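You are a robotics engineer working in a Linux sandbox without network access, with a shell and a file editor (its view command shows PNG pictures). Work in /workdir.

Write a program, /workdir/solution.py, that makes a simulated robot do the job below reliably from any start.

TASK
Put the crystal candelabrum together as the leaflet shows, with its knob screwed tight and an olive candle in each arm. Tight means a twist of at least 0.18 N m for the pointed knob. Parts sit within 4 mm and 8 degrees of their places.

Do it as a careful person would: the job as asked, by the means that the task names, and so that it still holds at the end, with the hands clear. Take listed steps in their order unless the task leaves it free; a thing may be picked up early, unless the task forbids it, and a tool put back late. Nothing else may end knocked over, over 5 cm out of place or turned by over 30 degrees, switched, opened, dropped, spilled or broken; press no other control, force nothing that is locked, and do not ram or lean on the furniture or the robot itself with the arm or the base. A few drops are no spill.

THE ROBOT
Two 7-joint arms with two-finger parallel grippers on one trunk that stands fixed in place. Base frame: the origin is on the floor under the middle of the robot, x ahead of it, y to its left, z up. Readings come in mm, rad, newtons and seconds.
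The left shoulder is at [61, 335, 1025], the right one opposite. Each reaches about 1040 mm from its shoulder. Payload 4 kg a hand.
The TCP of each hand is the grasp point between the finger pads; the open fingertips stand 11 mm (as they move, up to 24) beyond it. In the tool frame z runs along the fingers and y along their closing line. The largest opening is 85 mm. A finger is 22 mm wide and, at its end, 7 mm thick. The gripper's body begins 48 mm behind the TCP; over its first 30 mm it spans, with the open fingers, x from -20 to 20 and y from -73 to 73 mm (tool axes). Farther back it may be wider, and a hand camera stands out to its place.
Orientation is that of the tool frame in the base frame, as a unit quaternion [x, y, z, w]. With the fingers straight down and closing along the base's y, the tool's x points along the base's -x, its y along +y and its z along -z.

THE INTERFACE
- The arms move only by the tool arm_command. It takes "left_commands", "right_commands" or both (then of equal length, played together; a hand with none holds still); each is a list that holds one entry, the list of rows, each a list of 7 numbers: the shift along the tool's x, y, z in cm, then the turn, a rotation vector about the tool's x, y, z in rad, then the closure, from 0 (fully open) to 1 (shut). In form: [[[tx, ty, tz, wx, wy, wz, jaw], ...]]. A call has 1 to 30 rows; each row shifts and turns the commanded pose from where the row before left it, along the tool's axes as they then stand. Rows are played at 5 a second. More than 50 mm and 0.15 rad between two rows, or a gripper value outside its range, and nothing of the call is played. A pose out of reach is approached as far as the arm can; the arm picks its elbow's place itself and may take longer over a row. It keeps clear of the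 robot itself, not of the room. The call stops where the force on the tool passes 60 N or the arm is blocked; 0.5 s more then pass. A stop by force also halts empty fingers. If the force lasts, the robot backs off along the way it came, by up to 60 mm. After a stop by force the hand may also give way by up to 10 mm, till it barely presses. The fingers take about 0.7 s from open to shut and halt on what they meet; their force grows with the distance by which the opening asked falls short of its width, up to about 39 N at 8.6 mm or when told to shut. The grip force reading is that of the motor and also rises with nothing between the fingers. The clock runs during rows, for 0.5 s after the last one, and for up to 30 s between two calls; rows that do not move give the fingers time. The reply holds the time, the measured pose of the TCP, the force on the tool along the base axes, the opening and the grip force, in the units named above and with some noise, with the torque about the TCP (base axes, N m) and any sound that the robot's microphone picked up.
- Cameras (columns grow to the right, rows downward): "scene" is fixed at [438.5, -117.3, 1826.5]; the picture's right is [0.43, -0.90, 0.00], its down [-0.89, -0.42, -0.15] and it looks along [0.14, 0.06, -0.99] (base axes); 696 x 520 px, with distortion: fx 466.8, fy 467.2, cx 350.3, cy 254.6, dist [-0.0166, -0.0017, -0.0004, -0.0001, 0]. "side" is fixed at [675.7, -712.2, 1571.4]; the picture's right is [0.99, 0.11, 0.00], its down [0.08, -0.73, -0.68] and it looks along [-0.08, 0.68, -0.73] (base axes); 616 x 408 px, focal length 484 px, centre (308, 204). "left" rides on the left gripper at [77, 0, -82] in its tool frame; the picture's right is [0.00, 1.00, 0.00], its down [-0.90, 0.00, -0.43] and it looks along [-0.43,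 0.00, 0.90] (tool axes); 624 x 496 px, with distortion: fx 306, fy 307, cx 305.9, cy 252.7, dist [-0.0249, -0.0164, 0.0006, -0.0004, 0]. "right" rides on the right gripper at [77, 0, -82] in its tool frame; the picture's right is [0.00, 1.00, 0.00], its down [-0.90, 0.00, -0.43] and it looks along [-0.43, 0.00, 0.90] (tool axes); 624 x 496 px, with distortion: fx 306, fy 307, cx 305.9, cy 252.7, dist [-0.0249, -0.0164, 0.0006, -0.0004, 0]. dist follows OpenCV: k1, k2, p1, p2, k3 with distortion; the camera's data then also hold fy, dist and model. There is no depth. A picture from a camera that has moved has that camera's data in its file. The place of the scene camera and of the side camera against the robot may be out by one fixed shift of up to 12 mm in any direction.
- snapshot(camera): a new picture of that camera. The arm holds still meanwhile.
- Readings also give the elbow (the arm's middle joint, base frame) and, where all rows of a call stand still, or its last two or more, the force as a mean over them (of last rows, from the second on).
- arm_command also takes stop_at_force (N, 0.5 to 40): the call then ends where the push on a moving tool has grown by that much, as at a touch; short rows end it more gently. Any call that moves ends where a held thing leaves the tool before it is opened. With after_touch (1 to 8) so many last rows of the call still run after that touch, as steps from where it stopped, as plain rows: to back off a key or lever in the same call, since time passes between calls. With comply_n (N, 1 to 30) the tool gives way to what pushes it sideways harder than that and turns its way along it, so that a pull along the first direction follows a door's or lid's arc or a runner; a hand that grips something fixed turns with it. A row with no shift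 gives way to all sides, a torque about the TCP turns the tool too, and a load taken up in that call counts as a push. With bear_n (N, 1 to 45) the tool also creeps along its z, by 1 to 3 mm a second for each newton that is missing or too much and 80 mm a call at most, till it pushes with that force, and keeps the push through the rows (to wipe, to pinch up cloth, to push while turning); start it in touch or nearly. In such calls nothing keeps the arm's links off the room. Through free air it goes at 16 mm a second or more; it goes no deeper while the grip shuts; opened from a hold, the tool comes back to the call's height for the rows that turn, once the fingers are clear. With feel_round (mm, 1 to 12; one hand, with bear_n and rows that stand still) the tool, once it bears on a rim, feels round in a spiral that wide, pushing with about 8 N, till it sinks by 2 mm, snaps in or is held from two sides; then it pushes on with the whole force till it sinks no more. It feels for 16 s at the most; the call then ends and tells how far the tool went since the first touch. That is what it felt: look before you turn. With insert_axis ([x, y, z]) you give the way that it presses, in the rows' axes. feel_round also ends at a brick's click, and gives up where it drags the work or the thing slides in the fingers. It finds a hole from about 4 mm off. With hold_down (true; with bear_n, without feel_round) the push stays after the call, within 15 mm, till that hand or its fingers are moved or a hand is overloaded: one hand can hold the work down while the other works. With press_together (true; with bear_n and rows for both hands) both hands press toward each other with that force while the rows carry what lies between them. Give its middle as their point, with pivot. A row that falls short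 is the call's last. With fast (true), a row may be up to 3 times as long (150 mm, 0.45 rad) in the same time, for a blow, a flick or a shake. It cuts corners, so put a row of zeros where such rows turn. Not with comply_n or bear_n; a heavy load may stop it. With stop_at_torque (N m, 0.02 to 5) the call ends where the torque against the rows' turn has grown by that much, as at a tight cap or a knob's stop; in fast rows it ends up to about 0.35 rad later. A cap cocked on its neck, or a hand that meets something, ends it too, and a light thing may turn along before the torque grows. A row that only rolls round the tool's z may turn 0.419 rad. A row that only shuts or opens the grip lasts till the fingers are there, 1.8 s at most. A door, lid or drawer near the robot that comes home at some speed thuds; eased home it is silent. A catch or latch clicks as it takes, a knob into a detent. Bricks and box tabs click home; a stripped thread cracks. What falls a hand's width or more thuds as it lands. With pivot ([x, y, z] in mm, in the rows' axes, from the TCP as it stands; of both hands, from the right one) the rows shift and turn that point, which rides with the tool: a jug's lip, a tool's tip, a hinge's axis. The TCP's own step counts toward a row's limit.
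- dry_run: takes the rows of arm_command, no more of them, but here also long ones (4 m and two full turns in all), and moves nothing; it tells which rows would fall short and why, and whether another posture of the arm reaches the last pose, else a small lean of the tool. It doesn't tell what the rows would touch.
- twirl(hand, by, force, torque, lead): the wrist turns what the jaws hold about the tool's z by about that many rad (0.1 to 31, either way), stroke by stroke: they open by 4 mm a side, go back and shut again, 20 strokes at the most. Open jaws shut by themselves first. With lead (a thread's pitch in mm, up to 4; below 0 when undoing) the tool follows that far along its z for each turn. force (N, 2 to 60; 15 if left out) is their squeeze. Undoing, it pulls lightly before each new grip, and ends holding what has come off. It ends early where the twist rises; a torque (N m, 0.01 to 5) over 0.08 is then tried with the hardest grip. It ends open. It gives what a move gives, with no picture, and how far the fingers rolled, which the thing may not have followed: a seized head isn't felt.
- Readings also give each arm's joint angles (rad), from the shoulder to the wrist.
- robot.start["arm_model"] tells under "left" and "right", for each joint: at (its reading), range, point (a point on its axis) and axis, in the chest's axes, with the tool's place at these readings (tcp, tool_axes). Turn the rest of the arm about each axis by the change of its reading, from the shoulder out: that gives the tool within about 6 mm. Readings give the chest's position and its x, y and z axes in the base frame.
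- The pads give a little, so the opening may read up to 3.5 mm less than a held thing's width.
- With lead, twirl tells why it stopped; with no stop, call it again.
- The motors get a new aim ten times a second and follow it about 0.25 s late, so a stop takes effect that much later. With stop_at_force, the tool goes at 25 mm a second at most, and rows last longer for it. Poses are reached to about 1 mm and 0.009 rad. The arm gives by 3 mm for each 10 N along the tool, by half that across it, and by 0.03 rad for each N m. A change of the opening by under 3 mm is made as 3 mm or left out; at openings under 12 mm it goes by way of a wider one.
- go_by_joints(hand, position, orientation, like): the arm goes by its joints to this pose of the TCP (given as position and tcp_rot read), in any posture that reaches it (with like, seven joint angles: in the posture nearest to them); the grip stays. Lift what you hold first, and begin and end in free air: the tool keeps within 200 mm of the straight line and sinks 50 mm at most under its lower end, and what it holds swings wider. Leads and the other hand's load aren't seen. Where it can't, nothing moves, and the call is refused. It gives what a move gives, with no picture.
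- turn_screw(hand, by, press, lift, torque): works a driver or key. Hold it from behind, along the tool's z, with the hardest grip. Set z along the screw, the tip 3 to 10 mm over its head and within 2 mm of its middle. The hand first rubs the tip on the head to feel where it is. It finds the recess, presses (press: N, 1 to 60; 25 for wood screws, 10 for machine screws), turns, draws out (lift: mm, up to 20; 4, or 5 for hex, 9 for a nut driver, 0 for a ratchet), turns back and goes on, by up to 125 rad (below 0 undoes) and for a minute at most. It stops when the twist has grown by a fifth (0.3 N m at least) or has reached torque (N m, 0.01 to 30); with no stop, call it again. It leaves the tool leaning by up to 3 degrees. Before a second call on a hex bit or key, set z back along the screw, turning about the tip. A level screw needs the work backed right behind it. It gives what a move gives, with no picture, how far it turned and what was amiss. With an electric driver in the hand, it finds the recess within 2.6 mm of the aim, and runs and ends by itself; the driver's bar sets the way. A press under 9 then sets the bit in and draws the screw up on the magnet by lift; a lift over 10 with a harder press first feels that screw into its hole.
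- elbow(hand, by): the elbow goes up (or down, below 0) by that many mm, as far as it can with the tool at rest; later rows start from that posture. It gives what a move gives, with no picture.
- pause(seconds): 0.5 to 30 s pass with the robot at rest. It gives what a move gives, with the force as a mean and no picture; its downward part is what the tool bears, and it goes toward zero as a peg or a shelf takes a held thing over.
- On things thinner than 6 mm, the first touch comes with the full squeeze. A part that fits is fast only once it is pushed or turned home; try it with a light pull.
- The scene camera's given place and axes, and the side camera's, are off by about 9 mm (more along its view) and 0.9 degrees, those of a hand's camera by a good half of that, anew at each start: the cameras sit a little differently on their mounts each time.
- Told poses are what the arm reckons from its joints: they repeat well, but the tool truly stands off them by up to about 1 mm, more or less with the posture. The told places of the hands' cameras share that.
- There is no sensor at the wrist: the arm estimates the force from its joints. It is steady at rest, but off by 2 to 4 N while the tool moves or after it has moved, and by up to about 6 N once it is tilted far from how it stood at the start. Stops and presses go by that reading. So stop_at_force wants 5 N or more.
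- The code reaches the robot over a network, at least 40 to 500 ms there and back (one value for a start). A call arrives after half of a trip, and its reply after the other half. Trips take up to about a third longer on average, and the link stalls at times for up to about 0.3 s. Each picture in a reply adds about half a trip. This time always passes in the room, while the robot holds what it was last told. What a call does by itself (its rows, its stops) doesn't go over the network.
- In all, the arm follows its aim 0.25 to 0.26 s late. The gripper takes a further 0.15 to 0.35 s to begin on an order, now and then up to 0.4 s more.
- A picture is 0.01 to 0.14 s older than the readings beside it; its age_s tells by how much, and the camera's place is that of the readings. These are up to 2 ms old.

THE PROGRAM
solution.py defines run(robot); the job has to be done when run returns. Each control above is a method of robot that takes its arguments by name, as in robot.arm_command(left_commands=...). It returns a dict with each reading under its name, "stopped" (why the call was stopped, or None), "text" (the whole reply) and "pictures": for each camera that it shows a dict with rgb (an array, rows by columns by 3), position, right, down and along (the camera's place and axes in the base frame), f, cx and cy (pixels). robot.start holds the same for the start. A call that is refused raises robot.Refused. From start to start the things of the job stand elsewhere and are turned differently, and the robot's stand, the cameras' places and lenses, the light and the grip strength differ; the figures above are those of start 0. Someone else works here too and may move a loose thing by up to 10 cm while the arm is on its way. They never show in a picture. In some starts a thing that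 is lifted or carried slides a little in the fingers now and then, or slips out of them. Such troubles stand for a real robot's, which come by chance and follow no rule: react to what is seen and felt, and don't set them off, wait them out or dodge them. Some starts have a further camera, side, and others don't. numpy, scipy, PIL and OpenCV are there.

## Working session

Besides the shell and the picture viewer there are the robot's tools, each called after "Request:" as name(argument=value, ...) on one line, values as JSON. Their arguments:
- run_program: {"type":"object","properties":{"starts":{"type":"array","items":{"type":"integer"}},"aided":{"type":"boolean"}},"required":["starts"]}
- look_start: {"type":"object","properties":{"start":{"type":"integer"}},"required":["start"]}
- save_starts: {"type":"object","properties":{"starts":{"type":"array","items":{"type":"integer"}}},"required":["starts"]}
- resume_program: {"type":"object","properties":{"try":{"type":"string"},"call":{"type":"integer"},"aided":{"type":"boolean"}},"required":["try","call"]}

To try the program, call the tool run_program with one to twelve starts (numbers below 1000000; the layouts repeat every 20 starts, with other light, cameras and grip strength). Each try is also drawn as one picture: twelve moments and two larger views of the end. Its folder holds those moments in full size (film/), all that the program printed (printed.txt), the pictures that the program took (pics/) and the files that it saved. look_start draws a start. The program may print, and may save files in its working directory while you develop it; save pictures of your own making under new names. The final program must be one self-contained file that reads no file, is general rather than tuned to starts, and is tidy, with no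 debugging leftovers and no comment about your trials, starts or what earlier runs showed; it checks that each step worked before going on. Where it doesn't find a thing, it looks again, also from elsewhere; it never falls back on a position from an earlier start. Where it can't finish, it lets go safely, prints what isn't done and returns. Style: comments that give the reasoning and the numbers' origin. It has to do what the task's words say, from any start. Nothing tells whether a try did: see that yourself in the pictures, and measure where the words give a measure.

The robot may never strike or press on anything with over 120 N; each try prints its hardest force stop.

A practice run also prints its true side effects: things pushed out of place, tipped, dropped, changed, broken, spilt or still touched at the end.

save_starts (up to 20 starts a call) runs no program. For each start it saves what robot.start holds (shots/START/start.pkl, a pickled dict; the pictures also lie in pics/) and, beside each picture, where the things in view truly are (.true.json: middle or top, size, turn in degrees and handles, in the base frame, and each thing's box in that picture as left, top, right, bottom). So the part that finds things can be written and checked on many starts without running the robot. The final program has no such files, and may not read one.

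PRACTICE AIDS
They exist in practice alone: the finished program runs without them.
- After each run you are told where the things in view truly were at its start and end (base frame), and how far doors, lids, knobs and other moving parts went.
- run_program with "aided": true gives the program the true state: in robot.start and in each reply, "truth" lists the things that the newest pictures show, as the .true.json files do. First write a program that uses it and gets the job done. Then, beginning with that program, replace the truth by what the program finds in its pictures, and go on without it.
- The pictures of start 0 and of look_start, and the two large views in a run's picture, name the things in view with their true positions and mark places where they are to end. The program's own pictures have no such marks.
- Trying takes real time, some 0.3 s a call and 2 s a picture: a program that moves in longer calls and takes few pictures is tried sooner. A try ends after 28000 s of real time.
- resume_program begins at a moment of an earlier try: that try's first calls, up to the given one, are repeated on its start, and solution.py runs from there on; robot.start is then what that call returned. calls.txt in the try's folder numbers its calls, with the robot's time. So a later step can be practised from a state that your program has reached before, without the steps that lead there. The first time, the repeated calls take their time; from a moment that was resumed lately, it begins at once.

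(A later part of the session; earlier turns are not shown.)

```bash
cd /workdir; cat src/g_job.py
```

```text
# ---------------------------------------------------------------- moving one part

class Carry:
    """One part on its way from the table to its place."""

    ATTEMPTS = 8

    def __init__(self, bench, plan):
        self.bench, self.plan = bench, plan
        self.hand, self.thing, self.kind, self.grip = plan.hand, plan.thing, plan.thing.kind, plan.grip
        self.held = inverse(plan.grasp)  # the part's pose in the tool's axes
        self.clearest = 0.0  # the best edge score that the part has had in the fingers

    @property
    def part(self):
        return self.hand.at @ self.held

    @property
    def load(self):
        return apply(self.held, self.kind.shape.points)

    @property
    def slid(self):
        """How much lower the part is thought to hang than when it was taken."""
        return (self.hand.at @ inverse(self.plan.grasp) - self.part)[2, 3]

    @property
    def away(self):
        """The level direction from the camera to the part."""
        return pose(yaw=tool_angles(self.hand.at)[0])[:3, 0]

    def tool_over(self, seat, height):
        return seat @ pose((0, 0, height)) @ self.plan.turn @ inverse(self.held)

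    def over_thing(self):
        """Where the hand stops for a last look, with the fingers still clear of the part."""
        top = apply(self.thing.at, self.kind.shape.corners)[:, 2].max()
        return shifted(self.plan.pick, UP * max(50, top + 35 - self.plan.pick[2, 3]))

    def is_possible(self, seat):
        """Asks the robot whether the arm can go the whole way."""
        hand, relief, pick = self.hand, self.bench.relief(self.thing), self.plan.pick
        self.bench.use(hand)
        return hand.can_pass(self.bench.relief().route(hand, hand.at, self.over_thing()) + [pick]
                             + relief.route(hand, pick, self.tool_over(seat, -4), self.load))

    def take(self):
        hand, thing, kind, grip = self.hand, self.thing, self.kind, self.grip
        hand.asked_gap = grip.opening
        self.bench.travel(hand, self.over_thing())
        view, others = hand.look(), self.bench.solids(thing)
        seen = locate_loose([view], kind, thing.at, others)
        if seen.score < 0.85:  # it may have been nudged, so that only some of its edges fit
            seen = max(seen, locate_loose([view], kind, thing.at, others, within=24), key=lambda t: t.score)
        if seen.score < 0.55 or np.linalg.norm(seen.middle - thing.middle) > 8:
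            self.bench.loose.remove(thing)
            raise Mishap(f"the {kind.name} is not where it was")
        thing.at = seen.at
        pick = self.plan.pick
        if hand.push(hand.between(hand.at, pick, 5), 15) and hand.at[2, 3] > pick[2, 3] + 3:
            raise Mishap(f"the fingers met something on their way to the {kind.name}")
        point = apply(inverse(hand.at) @ thing.at, grip.point)
        hand.set_gap(0)
        self.bench.loose.remove(thing)
        if not hand.holds(grip):
            raise Mishap(f"the fingers closed to {hand.gap} mm, which is not the {kind.name}")
        # The pads centre the part between them and square it; along them it stays as it was seen.
        self.held = shifted(self.held, (point - apply(self.held, grip.point)) * (1, 0, 1))
        hand.move(shifted(hand.at, 24 * UP), stride=8)  # gently off its pin or out of its block

    def sight_part(self, view):
        """Measures how the part sits in the fingers, and returns how well it shows there.

        It may have slid down or pitched between the pads; but the picture has to speak for that, the more clearly
        the larger it is. A slide of under 8 mm looks just like a shift along the pads, and is left to the touch."""
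        if not self.hand.holds(self.grip):
            raise Mishap(f"the {self.kind.name} is no longer in the fingers")
        shape = self.kind.shape
        frame = pose(apply(self.part, self.grip.point), tool_angles(self.hand.at)[0])
        along = np.arange(-2, 2.1, 0.5)[:, None] * frame[:3, 0]

        def tried(slide, pitch):
            T = frame @ pose((0, 0, -slide), pitch=pitch) @ inverse(frame) @ self.part
            merit = edge_scores([view], shape, T, shifts=along) - 0.03 * np.linalg.norm(along, axis=1)
            return merit.max() - 0.15 * bool(slide) - 0.03 * abs(pitch), shifted(T, along[merit.argmax()])

        slide = pitch = 0
        for _ in range(2):
            slide = max({0, *np.arange(8, HOVER, 2), -self.slid * (self.slid > 3)}, key=lambda s: tried(s, pitch)[0])
            pitch = max(range(-4, 5), key=lambda p: tried(slide, p)[0])
        spread = [0.5, 0.3, 1.0 if slide else 0.3, 0.3, 1.0, 0.6]
        self.held = inverse(self.hand.at) @ refine([view], shape, tried(slide, pitch)[1], spread, frame)
        return edge_scores([view], shape, self.part)[0]

    def sight_guide(self, view, guide):
        """Measures where the guide stands. Taken from the same picture as the part, both share the camera's errors."""
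        behind = [t.solid for t in self.bench.placed if not overlap(guide.shape, guide.at, [t.solid])]
        at, score = locate([view], guide.shape, guide.at, guide.play, guide.twist, [1, 1, 0, 0, 0, guide.twist / 2],
                           behind + [(self.kind.shape, self.part)])
        if score > 0.25:
            guide.at = at

    def height_over(self, seat):
        return apply(inverse(seat), self.part[:3, 3])[2]

    def is_astray(self, seat):
        return np.linalg.norm(apply(inverse(seat), self.part[:3, 3])[:2]) > 8

    def approach(self, T, way=UP):
        """Comes from that way to this pose of the tool; tells whether it got there without a touch.

        The joints lag by about 0.5 mm. So it goes in steps, all the same way and each from the pose as read, and the
        last only shifts the tool, so that the part's underside is right even if the tool's turn is not quite."""
        hand = self.hand

        def error():
            return (T @ self.held - self.part)[:3, 3]

        for _ in range(2):
            for above in (8, 3, 0):
                aim = shifted(T, above * way) if above else shifted(hand.at, error())
                if hand.push(hand.between(hand.at, aim, 4 if above < 8 else 6) + [aim], 10):
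                    return False
            if np.linalg.norm(error()[:2]) < 0.45:
                break
        return True

    def lower(self, seat, force, end):
        """Slides the part down toward its seat till it touches; slowly where a touch is likely."""
        mouth, height, poses = self.kind.travel, self.height_over(seat), [self.hand.at]
        while height > end:
            stride = 1.0 if height > mouth - 3 else 2.0 if height < 9 else 5.0
            height -= stride
            poses.append(shifted(poses[-1], -stride * seat[:3, 2]))
        return len(poses) > 1 and self.hand.push(poses[1:], force)

    def settle(self, seat, touch=0.0):
        """Lowers the part as far as it goes. A stop well inside may be mere friction, and gets a firmer push.

        The arm gives by about a millimetre for each newton, so the way has to end far below the seat."""
        for force in (6, 6, 10):
            self.lower(seat, force, end=-14)
            if not 2.5 < self.height_over(seat) < self.kind.travel + touch - 5.5:
                return

    def is_in(self, seat):
        """Whether the part has stopped at its seat, or at least well inside even if it has not slid at all."""
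        deep = -8 < self.height_over(seat) < max(3, min(0.6 * self.kind.travel, 15) - self.slid)
        return deep and self.hand.holds(self.grip) and not self.is_astray(seat)

    def lookout(self, seat, attempt):
        """Where the hand stops to look at the part and its place. Rings and candles stop beside their cup, as they
        would hide its mouth, and arms stay clear of the small bead. Each new attempt has another background, lest an
        edge in it mislead twice."""
        T = self.tool_over(seat, self.kind.travel + HOVER)
        away = pose(yaw=tool_angles(T)[0])[:3, 0]
        T = shifted(T, {RING: 32 * away, CANDLE: 16 * away, ARM: 13 * seat[:3, 0]}.get(self.kind, 0))
        T = shifted(T, (attempt > 0) * apply(pose(yaw=40 + 100 * attempt), 12 * away))
        points = np.vstack([gripper_points(self.grip.width), self.load])
        return shifted(T, UP * max(0, self.bench.relief().lift(apply(T, points), 2) + 15))

    def aim(self, seat, attempt):
        """Twice the seat itself. After that the sighting is evidently off, and the attempts go round it."""
        return seat if attempt < 2 else shifted(seat, 1.3 * self.kind.room * pose(yaw=137.5 * attempt)[:3, 0])

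    def enter(self, slot, attempt):
        seat = self.aim(slot.seat, attempt)
        if self.approach(self.tool_over(seat, self.kind.travel + 3)):
            self.settle(seat)
            # Feeling round suits the firm stem only: it drags loose arms along, and twists rings in the fingers.
            if slot.guide.shape is BASE and self.height_over(seat) > 3 and (attempt or self.kind is KNOB):
                self.hand.feel(-seat[:3, 2])
                if self.height_over(seat) > 3 and not self.is_astray(seat):
                    self.settle(seat)

    def withdraw(self, seat):
        """Draws the part back, and tells whether it came. One that sticks is well inside and only needs to be let go;
        a harder pull would drag the base along."""
        hand, mouth = self.hand, self.kind.travel
        out = shifted(hand.at, (mouth + 8 - self.height_over(seat)) * seat[:3, 2])
        return not hand.push(hand.between(hand.at, out, 5), 12) or self.height_over(seat) > mouth - 5

    def insert(self, slot):
        hand, kind = self.hand, self.kind
        self.bench.travel(hand, self.lookout(slot.seat, 0), self.load)
        for attempt in range(self.ATTEMPTS):
            view = hand.look()
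            if self.bench.follow_base([view], [(kind.shape, self.part)]):
                self.bench.travel(hand, self.lookout(slot.seat, attempt), self.load)
                view = hand.look()
            clarity = self.sight_part(view)
            self.clearest = max(clarity, self.clearest)
            if clarity < 0.5 * self.clearest:
                raise Mishap(f"the {kind.name} has twisted in the fingers")
            self.sight_guide(view, slot.guide)
            self.enter(slot, attempt)
            if self.is_in(slot.seat):
                return
            early = self.height_over(slot.seat) - kind.travel
            if early > 2:  # it has touched too soon, so it hangs that much lower than it seemed to
                self.held = inverse(hand.at) @ shifted(self.part, -min(early, 15) * UP)
            if not self.withdraw(slot.seat):
                return
            hand.move(self.lookout(slot.seat, attempt + 1), stride=10)
        raise Mishap(f"the {kind.name} does not go into its place")

    def let_go(self):
        self.hand.set_gap(self.grip.opening)
        top = apply(self.part, self.kind.shape.corners)[:, 2].max()
        self.hand.move(shifted(self.hand.at, UP * max(50, top + 35 - self.hand.at[2, 3])), stride=20)

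    def put_aside(self):
        """Lays the part on the open mat, the same way up as it lay. An arm can't stand there, and is tilted over."""
        _, tilt, lean = tool_angles(self.thing.at @ inverse(self.held))
        T = tool_pose((0, 0, 0), 0, 50 if self.kind is ARM and self.thing.on_stand else tilt, lean)
        load, fingers = apply(T, self.load), apply(T, gripper_points(self.grip.width))
        T = shifted(T, -np.r_[load[:, :2].mean(axis=0), min(load[:, 2].min(), fingers[:, 2].min() - 4)])
        relief = self.bench.relief()
        for at in (spot @ T for spot in self.bench.spots(self.thing.middle)):
            if self.hand.strain(at) < 1 and relief.is_open(apply(at, self.load)) and not relief.crowding(at, self.grip):
                return self.lay_down(at)
        raise Mishap("there is no room on the mat")

    def lay_down(self, T):
        """Sets the part down on the table, with the tool at about this pose."""
        self.bench.travel(self.hand, shifted(T, 30 * UP), self.load)
        self.hand.push(self.hand.between(self.hand.at, shifted(T, -4 * UP), 2), 6)
        self.thing.at = self.part
        self.bench.loose.append(self.thing)
        self.let_go()


class LeaningCarry(Carry):
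    """For a part with under half a millimetre of room, which is finer than the arm moves. It goes in as by hand:
    leaning, so that the low edge of its foot dips into the mouth, slides up to the wall, and is straightened there."""

    LEAN = 8.0  # degrees; it would wedge at about 15

    def leaning(self, seat, toward, height, lean):
        """The tool's pose with the foot so high over the mouth."""
        T = self.tool_over(seat, self.kind.travel + height)
        return about(apply(T, self.held[:3, 3]), step([0, 0, 0, *lean * np.cross(UP, toward)])) @ T

    def lean_in(self, seat, toward, path, way=UP):
        """The foot comes down on the first point of the path, and slides along the others till it drops in.

        Aiming 2.5 mm under the touch presses with about 3 N; more would twist the part in the fingers. The paths
        end well beyond the mouth, since friction in the joints makes the foot lag by up to 4 mm."""
        mouth, lean = self.kind.travel, self.LEAN
        first, *stages = (shifted(seat, offset) for offset in path)
        if not self.approach(self.leaning(first, toward, 3, lean), way):
            return
        self.lower(seat, 5, end=mouth - 10)
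        touch = self.height_over(seat) - mouth
        aim = self.leaning(first, toward, touch, lean)
        for stage in stages if touch > -4 else ():
            start, aim = aim, self.leaning(stage, toward, touch - 2.5, lean)
            if self.hand.push([aim, aim], 8, start):
                aim = None
            if aim is None or self.height_over(seat) < mouth + touch - 1.2:
                break
        reached = shifted(seat, (self.part - seat)[:3, 3] * (1, 1, 0))
        self.hand.push([self.leaning(shifted(reached, 0.5 * (s - 1) * toward), toward, touch - 4.5 + 2 * s, lean * s)
                        for s in (0.8, 0.6, 0.4, 0.2, 0, 0)], 6, aim)
        if self.height_over(seat) < mouth + touch - 3:
            self.settle(seat, max(touch, 0))


class CandleCarry(LeaningCarry):
    def enter(self, slot, attempt):
        if attempt % 4 == 0:  # the cup gives way a little, so a straight push mostly does
            super().enter(slot, attempt)
        else:
            self.lean_in(self.aim(slot.seat, attempt - 1), self.away, np.outer((-1.2, 0.4, 1.2, 2.2), self.away))


class ArmCarry(LeaningCarry):
    PATH = np.array([(-0.8, -1.8, 0), (1, 0.5, 0), (2.4, 1.6, 0), (3.8, 2.2, 0), (5.2, 2.4, 0)])  # outward, sideways

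    def enter(self, slot, attempt):
        """The small bead reaches to the edge of the slot, so the tenon comes from outside, an outer corner first."""
        seat = self.aim(slot.seat, attempt)
        sides = [seat[:3, :3] * (1, sign, 1) for sign in (-1, 1)]
        axes = min(sides, key=lambda axes: self.hand.extension(self.leaning(seat, axes[:, 1], 0, self.LEAN)))
        self.lean_in(seat, axes @ (0.6, 0.8, 0), self.PATH @ axes.T, way=axes @ (0.4, 0, 1))

    def is_in(self, seat):
        """Held so far from its tenon, an arm can swing aside instead of stopping the hand; a picture tells."""
        if not super().is_in(seat):
            return False
        shifts = lattice(*[(-1.5, 0, 1.5)] * 3).reshape(-1, 3)
        behind = [t.solid for t in self.bench.placed]
        return edge_scores([self.hand.look()], ARM.shape, self.part, behind, shifts).max() > 0.65 * self.clearest


# ---------------------------------------------------------------- the job

class Job:
    def __init__(self, robot):
        self.robot, self.bench = robot, Bench(robot)
        self.carry = None

    def choose(self, things, seat, fitting=True):
        for plan in itertools.islice(plans(self.bench, things, seat, fitting), 40):
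            carry = {ARM: ArmCarry, CANDLE: CandleCarry}.get(plan.thing.kind, Carry)(self.bench, plan)
            if carry.is_possible(seat):
                return carry
        return None

    def open_places(self, thing, seat):
        """Poses of rest on the open mat, nearest first, in which the part is easy to take for its seat."""
        bench, kind, relief = self.bench, thing.kind, self.bench.relief(thing)
        rests = [kind.rest(i) for i in range(kind.stand is BLOCK, 1 + len(kind.fallen))]  # those without a block
        rest = max(rests, key=lambda T: T[2, :3] @ thing.at[2, :3])
        for spot in bench.spots(thing.middle):
            at = spot @ rest
            if at[0, 2] < 0.1 and relief.is_open(apply(at, kind.shape.points)):  # the hand will lean toward its top
                plan = next(plans(bench, [Thing(kind, at)], seat), None)
                if plan and relief.crowding(plan.pick, plan.grip) + plan.hand.strain(plan.pick) < 1:
                    yield at

    def rearrange(self, things, seat):
        """Moves a part that can't be taken as it lies to a place where it can."""
        for thing in things:
            if not thing.on_stand and any(plans(self.bench, [thing], thing.at, fitting=False)):
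                for at in itertools.islice(self.open_places(thing, seat), 25):
                    self.carry = self.choose([thing], at, fitting=False)
                    if self.carry:
                        self.carry.take()
                        self.carry.lay_down(at @ inverse(self.carry.held))
                        return
                self.carry = self.choose([thing], thing.at, fitting=False)
                if self.carry:  # it leans on something; on the open mat it will topple into a pose of rest
                    self.carry.take()
                    self.carry.put_aside()
                    return

    def bring(self, slot):
        """Takes the handiest part of the slot's kind and seats it there."""
        things = [t for t in self.bench.loose if t.kind is slot.kind]
        if not things:
            raise Mishap(f"no loose {slot.kind.name} is to be seen")
        self.carry = self.choose(things, slot.seat)
        if not self.carry:
            self.rearrange(things, slot.seat)
            raise Mishap(f"no {slot.kind.name} could be taken as it lay")
        self.carry.take()
        self.carry.insert(slot)

    def rescue(self):
        """After a mishap: a part that is still held, even askew, is laid down, and the hand opens and rises."""
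        carry, hand = self.carry, self.bench.busy
        self.carry = None
        if carry and hand.asked_gap == 0 and abs(hand.gap - carry.grip.width) < 3.5 + carry.grip.width / 8:
            try:
                return carry.put_aside()
            except Mishap as mishap:
                print("while laying it down:", mishap)
        if hand.asked_gap == 0:
            hand.set_gap(min(hand.gap + 25, FULL_GAP))
        hand.play(hand.between(hand.at, shifted(hand.at, 60 * UP), 15))

    def shows(self, views, thing):
        """Whether the pictures show this part within 3 mm of where it belongs."""
        kind, behind = thing.kind, self.bench.solids(thing)
        turn = kind.period / 2 if kind in (KNOB, RING) else 0
        at, score = locate(views, kind.shape, thing.at, 3, turn, [1, 1, 0, 0, 0, 1], behind)
        return score > 0.45 * kind.sharpness and np.linalg.norm(at[:3, 3] - thing.at[:3, 3]) < 3.5

    def tighten(self, knob):
        """Screws the knob down till it turns no further under a twist well over the 0.18 N m asked for."""
        bench, hand, grip = self.bench, self.bench.busy, KNOB.grip
        if not hand.holds(grip) or hand.at[2, 2] > -0.999:  # twirling needs the fingers straight over it
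            hand.set_gap(grip.opening)
            grasps = [knob.at @ grasp_of(knob.at, grip, yaw, 0, bench.level) for yaw in grip.flats]
            grasp = min(grasps, key=lambda T: abs(hand.angles(T)[0] - hand.mid_yaw(T)))
            bench.travel(hand, shifted(grasp, 50 * UP))
            hand.push(hand.between(hand.at, grasp, 4), 10)
        for call in range(10):
            # The thread takes three calls. If there is still no end after five, the pads may be slipping at 0.3 N m.
            reply = self.robot.twirl(hand=hand.side, by=31, force=20, torque=0.3 if call < 5 else 0.22, lead=1.0)
            if "torque asked" in (hand.read(reply) or "") and abs(reply["fingers rolled"]) < 0.3:
                knob.at = pose((*knob.at[:2, 3], bench.level + 146), tool_angles(hand.at)[0] + grip.flats[0])
                return
        raise Mishap("the knob does not get tight")

    def fill(self, slot):
        """Puts a part into the slot, and returns it."""
        bench, kind, seated = self.bench, slot.kind, None
        for attempt in range(10):
            try:
                if attempt:
                    bench.survey()
                    # A part that is nowhere else may have dropped into its place.
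                    thing = seated or Thing(kind, slot.seat)
                    if bench.missing(kind) and (seated or self.shows(closest(bench.views, thing.middle, 4), thing)):
                        bench.placed.append(thing)
                        if kind is KNOB:
                            self.tighten(thing)
                        return thing
                seated = None
                self.bring(slot)
                carry, self.carry = self.carry, None
                sag = pose(pitch=2 * (kind is ARM))  # by the play of its tenon
                thing = seated = Thing(kind, slot.seat @ carry.plan.turn @ sag)
                if kind is KNOB:
                    self.tighten(thing)
                carry.let_go()
                if not self.shows([carry.hand.look()], thing):
                    raise Mishap(f"the {kind.name} does not show in its place")
                bench.placed.append(thing)
                return thing
            except (Mishap, self.robot.Refused) as mishap:
                print(f"{kind.name}: {mishap}")
                self.rescue()
        raise Mishap(f"gave up on the {kind.name}")

    def fill_all(self, slots):
        """Fills like slots. The one farthest out comes first, while there is most choice of parts and most room."""
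        parts = np.mean([t.middle for t in self.bench.loose if t.kind is slots[0].kind] or [np.zeros(3)], axis=0)
        slots = sorted(slots, key=lambda s: 2 * s.seat[0, 3] + np.linalg.norm(s.seat[:3, 3] - parts), reverse=True)
        return [self.fill(slot) for slot in slots]

    def build(self):
        bench = self.bench
        bench.explore()
        base = bench.add_guide(BASE, bench.base, play=0)
        # The heights follow from the dome's top and the parts' lengths; the knob first sits 6 mm higher, on its thread.
        stack = {kind: self.fill(Slot(kind, base, pose((0, 0, height))))
                 for kind, height in ((LARGE_BEAD, 36), (HUB, 88), (SMALL_BEAD, 110), (KNOB, 152))}
        hub = bench.add_guide(HUB.shape, stack[HUB].at, play=1.5, twist=4)
        arms = self.fill_all([Slot(ARM, hub, pose(yaw=yaw) @ pose((SLOT_RADIUS, 0, 22 - ARM.travel)))
                              for yaw in (0, 90, 180, 270)])
        cups = [bench.add_guide(CUP, arm.at @ pose((CUP_RADIUS, 0, 0)), play=4.5) for arm in arms]
        self.fill_all([Slot(RING, cup, pose((0, 0, FLANGE))) for cup in cups])
        self.fill_all([Slot(CANDLE, cup, pose((0, 0, CUP_FLOOR))) for cup in cups])


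def run(robot):
    job = Job(robot)
    try:
        job.build()
        print("done: the candelabrum is together")
    except (Mishap, robot.Refused) as mishap:
        left = {kind.name: kind.count - sum(t.kind is kind for t in job.bench.placed) for kind in KINDS}
        print(f"stopped: {mishap}; not in place:", ", ".join(f"{n} {name}" for name, n in left.items() if n))
    try:
        job.bench.use(None)
    except (Mishap, robot.Refused) as mishap:
        print("while parking the hands:", mishap)
```

```bash
cd /workdir; cat src/f_bench.py; cat my/hook.py; cat my/exp4.py; cat my/build.sh
```

```text
# ---------------------------------------------------------------- what is where

# Poses for looking, for the left hand; the right hand's mirror them. x, y, z, yaw, tilt.
FIRST_LOOKS = ((520, 200, 1060, 180, 30), (560, 130, 1100, 150, 45), (480, 340, 1060, 200, 20))  # from the robot
ROUND_BASE = ((15, 210, 255, 270, -20), (0, 150, 215, 225, 0), (85, 250, 255, 160, 25), (-5, 200, 255, 90, 25))
# From the middle of the mat's near edge. Together these show every spot of the hand's half three times or more.
OVER_MAT = ((-20, 110, 255, 170, 25), (-20, 300, 255, 185, 25), (150, 320, 245, 200, 10), (140, 150, 245, 165, 12))
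VARIATIONS = ((0, 0, 0, 0, 0), (-25, 45, 15, 20, 0), (25, -35, -10, -20, 5), (-10, 15, 50, 0, -5))  # for further looks
PARKED = (400, 400, 1060, 100, 10)


def mirrored(hand, x, y, z, yaw, tilt):
    return tool_pose((x, hand.sign * y, z), hand.sign * yaw, tilt)


@dataclass(eq=False)
class Guide:
    """What the camera sees of a place: the base, the hub or a cup."""
    shape: Shape
    at: np.ndarray
    play: float  # mm by which it may stand off
    twist: float  # and degrees


@dataclass(eq=False)
class Slot:
    kind: Kind
    guide: Guide
    offset: np.ndarray  # the seated part's pose in the guide's axes

    @property
    def seat(self):
        return self.guide.at @ self.offset


class Bench:
    """The two hands, and what they know of the things on the table."""

    def __init__(self, robot):
        self.hands = [Hand(robot, "right"), Hand(robot, "left")]
        self.busy = None  # the hand that is over the table
        self.base = self.mat = self.level = None
        self.loose, self.placed, self.guides, self.stands, self.views = [], [], [], [], []
        self.variations = itertools.cycle(VARIATIONS)
        self.reliefs = {}

    def solids(self, without=None):
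        return [(BASE, self.base)] + self.stands + [t.solid for t in self.loose + self.placed if t is not without]

    def relief(self, without=None):
        solids = self.solids(without)
        key = b"".join(at.tobytes() for _, at in solids)
        if key not in self.reliefs:
            self.reliefs = dict(list(self.reliefs.items())[-6:]) | {key: Relief(solids, self.level, self.mat)}
        return self.reliefs[key]

    def spots(self, near):
        """Poses all over the mat, the nearest first."""
        xs, ys = (np.arange(a + 50, b - 49, 35) for a, b in zip(self.mat.min(axis=0), self.mat.max(axis=0)))
        points = sorted(lattice(xs, ys, [self.level]).reshape(-1, 3), key=lambda p: np.linalg.norm(p - near))
        return (pose(point, yaw) for point in points for yaw in every(45))

    def travel(self, hand, to, load=None):
        hand.move(*([to] if self.mat is None else self.relief().route(hand, hand.at, to, load)))

    def park(self, hand):
        """Takes the hand off the table. A steep grip can leave the wrist flipped over; that is undone there."""
        parked = mirrored(hand, *PARKED)
        try:
            if np.linalg.norm(hand.at[:3, 3] - parked[:3, 3]) > 20:
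                self.travel(hand, parked)
        except Mishap:
            if hand.bend > 0:
                raise
        if hand.bend < 0:
            hand.straighten_out(parked)

    def use(self, hand):
        """Gets this hand ready, and the other one out of its way."""
        for other in sorted(self.hands, key=lambda h: h is not self.busy):
            if other is not hand or other.bend < 0:
                self.park(other)
        self.busy = hand

    def look_from(self, hand, places, variation, origin):
        """Pictures from those of the places that the hand can get to."""
        self.use(hand)
        hand.asked_gap, views = FULL_GAP, []
        poses = [shifted(mirrored(hand, *np.add(place, variation)), origin) for place in places]
        first, last, now = (hand.angles(T)[0] for T in (poses[0], poses[-1], hand.at))
        for T in poses[::1 if abs(first - now) < abs(last - now) else -1]:
            if self.mat is not None:
                T = shifted(T, UP * max(0, self.relief().lift(apply(T, gripper_points(FULL_GAP)), 22) + 12))
            way = [T] if self.mat is None else self.relief().route(hand, hand.at, T)
            if hand.can_pass(way):
                hand.move(*way)
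                views.append(hand.look())
        return views

    def explore(self):
        """Finds the base, calibrates both cameras on it, and finds the mat and the parts."""
        for place in FIRST_LOOKS:
            for hand in self.hands:
                hand.move(mirrored(hand, *place))
                self.views.append(hand.look())
            self.base = find_base(self.views[-4:])
            if self.base is not None:
                break
        else:
            raise Mishap("the base is nowhere to be seen")
        seen = []
        for hand in self.hands:
            for variation in VARIATIONS:
                self.views += self.look_from(hand, ROUND_BASE, variation, self.base[:3, 3])
                try:
                    seen.append(calibrate(hand, [v for v in self.views if v.hand is hand], self.base))
                    break
                except Mishap:
                    hand.mount, hand.calibrated = hand.told_mount, False
                    if variation == VARIATIONS[-1]:
                        raise
            balance_colours(hand, [v for v in self.views if v.hand is hand], seen[-1])
        yaws = [heading(T[:, 0]) for T in seen]
        self.base = pose((seen[0][:3, 3] + seen[1][:3, 3]) / 2, yaws[0] + wrap(yaws[1] - yaws[0], 90) / 2)
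        for hand, T in zip(self.hands, seen):
            hand.offset = self.base[:3, 3] - T[:3, 3]
            hand.at = shifted(hand.at, hand.offset)
        for view in self.views:
            view.tool = shifted(view.tool, view.hand.offset)
        self.level, self.mat = self.base[2, 3], find_mat(self.views, self.base)
        self.take_stock(fallen=False)
        if any(self.missing(kind) for kind in KINDS):
            self.survey()

    def add_guide(self, shape, at, play, twist=0.0):
        self.guides.append(Guide(shape, at, play, twist))
        return self.guides[-1]

    def follow_base(self, views, held=()):
        """Tells whether the base has been pushed; if so, all that is on it moves along.

        The base scores 0.8 or more where it is, and there one picture places it within 3.5 mm and 1 degree."""
        behind = [t.solid for t in self.placed] + list(held)
        for steps, turn in (([0], 10), (range(-80, 81, 40), 45)):
            at, score = max((locate(views, BASE, shifted(self.base, by), 24, turn, [2, 2, 0, 0, 0, 2], behind)
                             for by in itertools.product(steps, steps, [0])), key=lambda fit: fit[1])
            if score > 0.7:
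                break
        motion = at @ inverse(self.base)
        if score <= 0.7 or np.linalg.norm((at - self.base)[:, 3]) < 4.5 and abs(heading(motion[:, 0])) < 2:
            return False
        self.base = at
        for rider in self.placed + self.guides:
            rider.at = motion @ rider.at
        return True

    def missing(self, kind):
        return kind.count - sum(t.kind is kind for t in self.loose + self.placed)

    def take_stock(self, fallen):
        """Keeps the loose parts that still show where they were, and searches the mat for all others."""
        seen = [locate_loose(closest(self.views, t.middle, 4), t.kind, t.at, self.solids(t)) for t in self.loose]
        self.loose = [thing for thing in seen if thing.score > 0.7]
        found, self.stands = Search(self.views, self.mat, self.level).find(
            {kind: self.missing(kind) for kind in KINDS},
            [(BASE, self.base)] + [t.solid for t in self.placed + self.loose], self.stands, fallen)
        self.loose += found
        for kind in (kind for kind in KINDS if fallen and kind.colour != GLASS):
            while self.missing(kind):
                thing = Tumble(self.views, kind, self.solids(), self.mat, self.level).find()
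                if thing.score < 0.6:
                    break
                self.loose.append(thing)

    def survey(self):
        """Looks at the whole mat again, from other places than the last time."""
        variation, origin = next(self.variations), (self.mat[:, 0].min(), self.base[1, 3], self.level)
        hands = sorted(self.hands, key=lambda hand: hand is not self.busy)
        self.views = [view for hand in hands for view in self.look_from(hand, OVER_MAT, variation, origin)]
        self.follow_base(closest(self.views, self.base[:3, 3], 4))
        self.take_stock(fallen=True)


# ---- practice logging
import sys, pickle, time as _time, traceback
np.set_printoptions(suppress=True, precision=1, linewidth=200)
LOG = open('log.txt', 'w'); REC = []; CALLS = []; ST = {'t': 0, 'n': 0, 'pic': 0, 'rep': None}
def log(*a): print('%4d %5.0f' % (ST['n'], ST['t']), *a, file=LOG, flush=True)
class Spy:
    def __init__(s, r): s.r = r; s.start = r.start; s.Refused = r.Refused; ST['t'] = r.start.get('time', 0)
    def __getattr__(s, name):
        def f(**kw):
            rep = getattr(s.r, name)(**kw); ST['n'] += 1; ST['t'] = rep.get('time', ST['t'])
            if name not in ('snapshot', 'dry_run'): ST['rep'] = rep
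            CALLS.append((ST['n'], name, kw, {k: v for k, v in rep.items() if k != 'pictures'}))
            if name == 'dry_run':
                if 'short' in rep['text']: log('   dry', rep['text'][:140])
            elif name != 'snapshot':
                extra = [l for l in rep['text'].split('\n') if not l.startswith(('left', 'right', 'time', 'chest', 'stopped', 'truth'))]
                if (rep['stopped'] and 'stop_at_force' not in kw) or extra: log('   !', name, rep['stopped'], str(extra)[:300])
            return rep
        return f
def _wrap(cls, name, after):
    old = getattr(cls, name)
    def new(self, *a, **k):
        t = _time.process_time(); out = old(self, *a, **k); after(self, out, _time.process_time() - t, *a, **k); return out
    setattr(cls, name, new)
def ang(T): return Rotation.from_matrix(T[:3, :3]).as_euler('ZYX', degrees=True)
def F(h): return np.array(ST['rep'][h.side + '_force'])
def j7(h): return round(np.degrees(ST['rep'][h.side + '_joint angles'][6]))
def _look(h, v, t):
    ST['pic'] += 1; ST['view'] = v
    REC.append(dict(n=ST['n'], side=h.side, tool=v.tool.copy(), gap=v.gap, balance=h.balance, mount=h.mount, told=h.told_mount, items=[], tag=''))
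    v.rec = REC[-1]
def note(tag, *items):
    REC[-1]['tag'] += tag + ' '; REC[-1]['items'] += [(n, T.copy()) for n, T in items]
def gname(g): return 'base' if g.shape is BASE else 'cup' if g.shape is CUP else 'hub'
_wrap(Hand, 'look', _look)
def _stock(b, out, t, fallen):
    log('stock %.1fs' % t, 'base', b.base[:3, 3], round(heading(b.base[:, 0]), 2), 'off', b.hands[0].offset, 'bal', [(100 * h.balance).round() for h in b.hands], 'mat', b.mat.min(0), b.mat.max(0), 'missing', {k.name: b.missing(k) for k in KINDS if b.missing(k)})
    log('     ', '; '.join('%s %s %s s%.2f' % (x.kind.name, x.middle.round(), 'LYING' if x.at[2, 2] < .8 else '', x.score) for x in b.loose))
    for v in b.views: v.rec.update(tool=v.tool.copy(), mount=v.hand.mount, balance=v.hand.balance, tag='survey', items=[(x.kind.name, x.at.copy()) for x in b.loose + b.placed] + [('base', b.base)])
_wrap(Bench, 'take_stock', _stock)
def _choose(j, c, t, things, seat, fitting=True):
    if c: log('PLAN %.1fs' % t, c.kind.name, '' if fitting else 'MOVE', c.grip.point, c.hand.side, 'from', c.thing.middle.round(), c.hand.angles(c.thing.at @ c.plan.grasp), 'to', seat[:3, 3].round(), c.hand.angles(c.tool_over(seat, 0)))
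    else: log('NO PLAN %.1fs' % t, things[0].kind.name)
_wrap(Job, 'choose', _choose)
_ll = locate_loose
def locate_loose(views, kind, T, behind=(), within=6):
    x = _ll(views, kind, T, behind, within)
    if len(behind) and sys._getframe(1).f_code.co_name == 'take': note('pre', (kind.name, x.at)); log('  pre d', x.at[:3, 3] - T[:3, 3], ang(x.at), 's%.2f' % x.score, 'j7', j7(views[0].hand))
    return x
_wrap(Carry, 'take', lambda c, o, t: log('  took gap', c.hand.gap, 'grip', ST['rep'][c.hand.side + '_gripper_force'], 'held', (c.held @ c.plan.grasp)[:3, 3]))
_sp, _sg = Carry.sight_part, Carry.sight_guide
def sight_part(c, v):
    p0 = c.part; out = _sp(c, v); v.rec['prior'] = p0
    log('  part d', c.part[:3, 3] - p0[:3, 3], ang(c.part @ inverse(p0)), 's%.2f' % edge_scores([v], c.kind.shape, c.part)[0], 'j7', j7(c.hand)); return out
def sight_guide(c, v, guide):
    g0 = guide.at; ST['guide'] = guide; _sg(c, v, guide); note('sight', (c.kind.name, c.part), (gname(guide), guide.at))
    log('  guide d', guide.at[:3, 3] - g0[:3, 3], guide.at[:3, 3], 'yaw %.1f' % heading(guide.at[:, 0]), 's%.2f' % ST['loc'][1])
Carry.sight_part, Carry.sight_guide = sight_part, sight_guide
_wrap(Carry, 'approach', lambda c, o, t, T, *a: log('  aim', o, (c.part - T @ c.held)[:3, 3], ang(c.hand.at @ inverse(T))))
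_wrap(Carry, 'lower', lambda c, o, t, seat, *a, **k: log('  lower', o, apply(inverse(seat), c.part[:3, 3]), 'F', F(c.hand)))
_wrap(Carry, 'lay_down', lambda c, o, t, T: log('  laid', c.thing.middle))
def _isin(c, o, t, seat):
    if hasattr(ST['view'], 'rec') and ST['view'].rec['n'] == ST['n']:
        note('isin', ('arm', c.part)); sh = lattice(*[(-1.5, 0, 1.5)] * 3).reshape(-1, 3)
        log('  is_in', o, 'ratio %.2f' % (edge_scores([ST['view']], ARM.shape, c.part, [t.solid for t in c.bench.placed], sh).max() / c.clearest))
_wrap(ArmCarry, 'is_in', _isin)
_li, _push = LeaningCarry.lean_in, Hand.push
def lean_in(c, seat, toward, *a, **k):
    def push(h, poses, force, start=None):
        o = _push(h, poses, force, start)
        if sys._getframe(1).f_code.co_name == 'lean_in': log('    lean', o, apply(inverse(seat), c.part[:3, 3]), 'F', F(h) @ seat[:3, :3], 'gap', h.gap)
        return o
    Hand.push = push; log('   toward', toward @ seat[:3, :3])
    try: _li(c, seat, toward, *a, **k)
    finally: Hand.push = _push
LeaningCarry.lean_in = lean_in
_wrap(Hand, 'feel', lambda h, o, t, *a: log('  feel', h.at[:3, 3], F(h)))
_loc = locate
def locate(*a, **k):
    ST['loc'] = _loc(*a, **k); return ST['loc']
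def _shows(j, o, t, views, thing):
    note('placed', (thing.kind.name, ST['loc'][0])); log('  shows', o, ST['loc'][0][:3, 3] - thing.at[:3, 3], 's%.2f' % (ST['loc'][1] / thing.kind.sharpness))
_wrap(Job, 'shows', _shows)
_wrap(Job, 'tighten', lambda j, o, t, k: log('  tight', j.bench.busy.at[:3, 3]))
def _follow(b, o, t, views, held=()):
    if o or t > 1.5: log('  FOLLOW', o, b.base[:3, 3], heading(b.base[:, 0]), '%.1fs' % t)
_wrap(Bench, 'follow_base', _follow)
_wrap(Carry, 'withdraw', lambda c, o, t, seat: log('  withdraw', o, apply(inverse(seat), c.part[:3, 3]), 'F', F(c.hand)))
_wrap(Hand, 'straighten_out', lambda h, o, t, T: log('  STRAIGHTEN', h.side, h.at[:3, 3], ST['rep'][h.side + '_joint angles']))
_rescue = Job.rescue
def rescue(j):
    log('MISHAP', traceback.format_exc().strip().split('\n')[-1]); ST['mis'] = ST.get('mis', 0) + 1
    if ST['mis'] > ST.get('cap', 8): raise RuntimeError('too many mishaps')
    return _rescue(j)
Job.rescue = rescue
_fill = Job.fill
def fill(j, slot):
    with open('state_%03d.pkl' % ST['n'], 'wb') as f:
        b = j.bench; pickle.dump(dict(kind=slot.kind.name, base=b.base, mat=b.mat, hands=[(h.told_mount, h.mount, h.offset) for h in b.hands], balances=[h.balance for h in b.hands], busy=b.hands.index(b.busy),
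            loose=[(x.kind.name, x.at) for x in b.loose], placed=[(x.kind.name, x.at) for x in b.placed], stands=[('BLOCK' if S is BLOCK else 'PIN' if S is PIN else 'PEG', T) for S, T in b.stands]), f)
    return _fill(j, slot)
Job.fill = fill
_run = run
def run(robot):
    try: _run(Spy(robot))
    finally:
        pickle.dump(REC, open('rec.pkl', 'wb')); pickle.dump(CALLS, open('replies.pkl', 'wb')); log('end')


# ---- the whole job, with parts let go at lift-off
import os
N = int(os.getcwd().rstrip('/').split('start')[-1]) if 'start' in os.getcwd() else 0
_take = Carry.take
def take(c):
    if 'rng' not in ST:
        r = ST['rng'] = np.random.default_rng(N); ST['cap'] = 16; ST['count'] = {}
        ST['drops'] = {('arm', r.integers(2, 5)), [('candle', r.integers(1, 5)), ('arm', r.integers(2, 5)), ('ring', r.integers(1, 5)), ('small bead', 1), ('hub', 1), ('knob', 1), ('large bead', 1), ('candle', 2)][N % 8]}; log('DROPS', ST['drops'])
    r = ST['rng']; _take(c); k = c.kind.name; ST['count'][k] = ST['count'].get(k, 0) + 1
    if (k, ST['count'][k]) in ST['drops']:
        h = c.hand; more = r.choice([0, 15, 30, 50]) if k == 'arm' else r.choice([15, 40, 60])
        if more: h.move(shifted(h.at, more * UP))
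        h.play([shifted(h.at, np.r_[r.normal(size=2) * 3, 0])])
        log('DROP', k, more, c.part[:3, 3]); h.set_gap(c.grip.opening); raise Mishap('let go on purpose')
Carry.take = take
_explore = Bench.explore
def explore(b):
    _explore(b)
    if N % 4 == 1:
        h = b.hands[0]; b.use(h); b.travel(h, tool_pose((700, -90, 1000), -169, 49, 15)); h.move(tool_pose((690, -100, 830), -169, 49, 15))
        h.move(tool_pose((690, -100, 1020), -169, 49, 15), tool_pose((511, -3, 1040), -253, -39.5, -2.5)); log('FLIP', ST['rep']['right_joint angles'])
Bench.explore = explore
#!/bin/bash
cd /workdir; if [ "$1" = final ]; then cat src/[a-z]_*.py > solution.py; else cat src/[a-z]_*.py my/hook.py "${@:2}" > solution.py; fi; python3 -c "import solution" && wc -l solution.py
```

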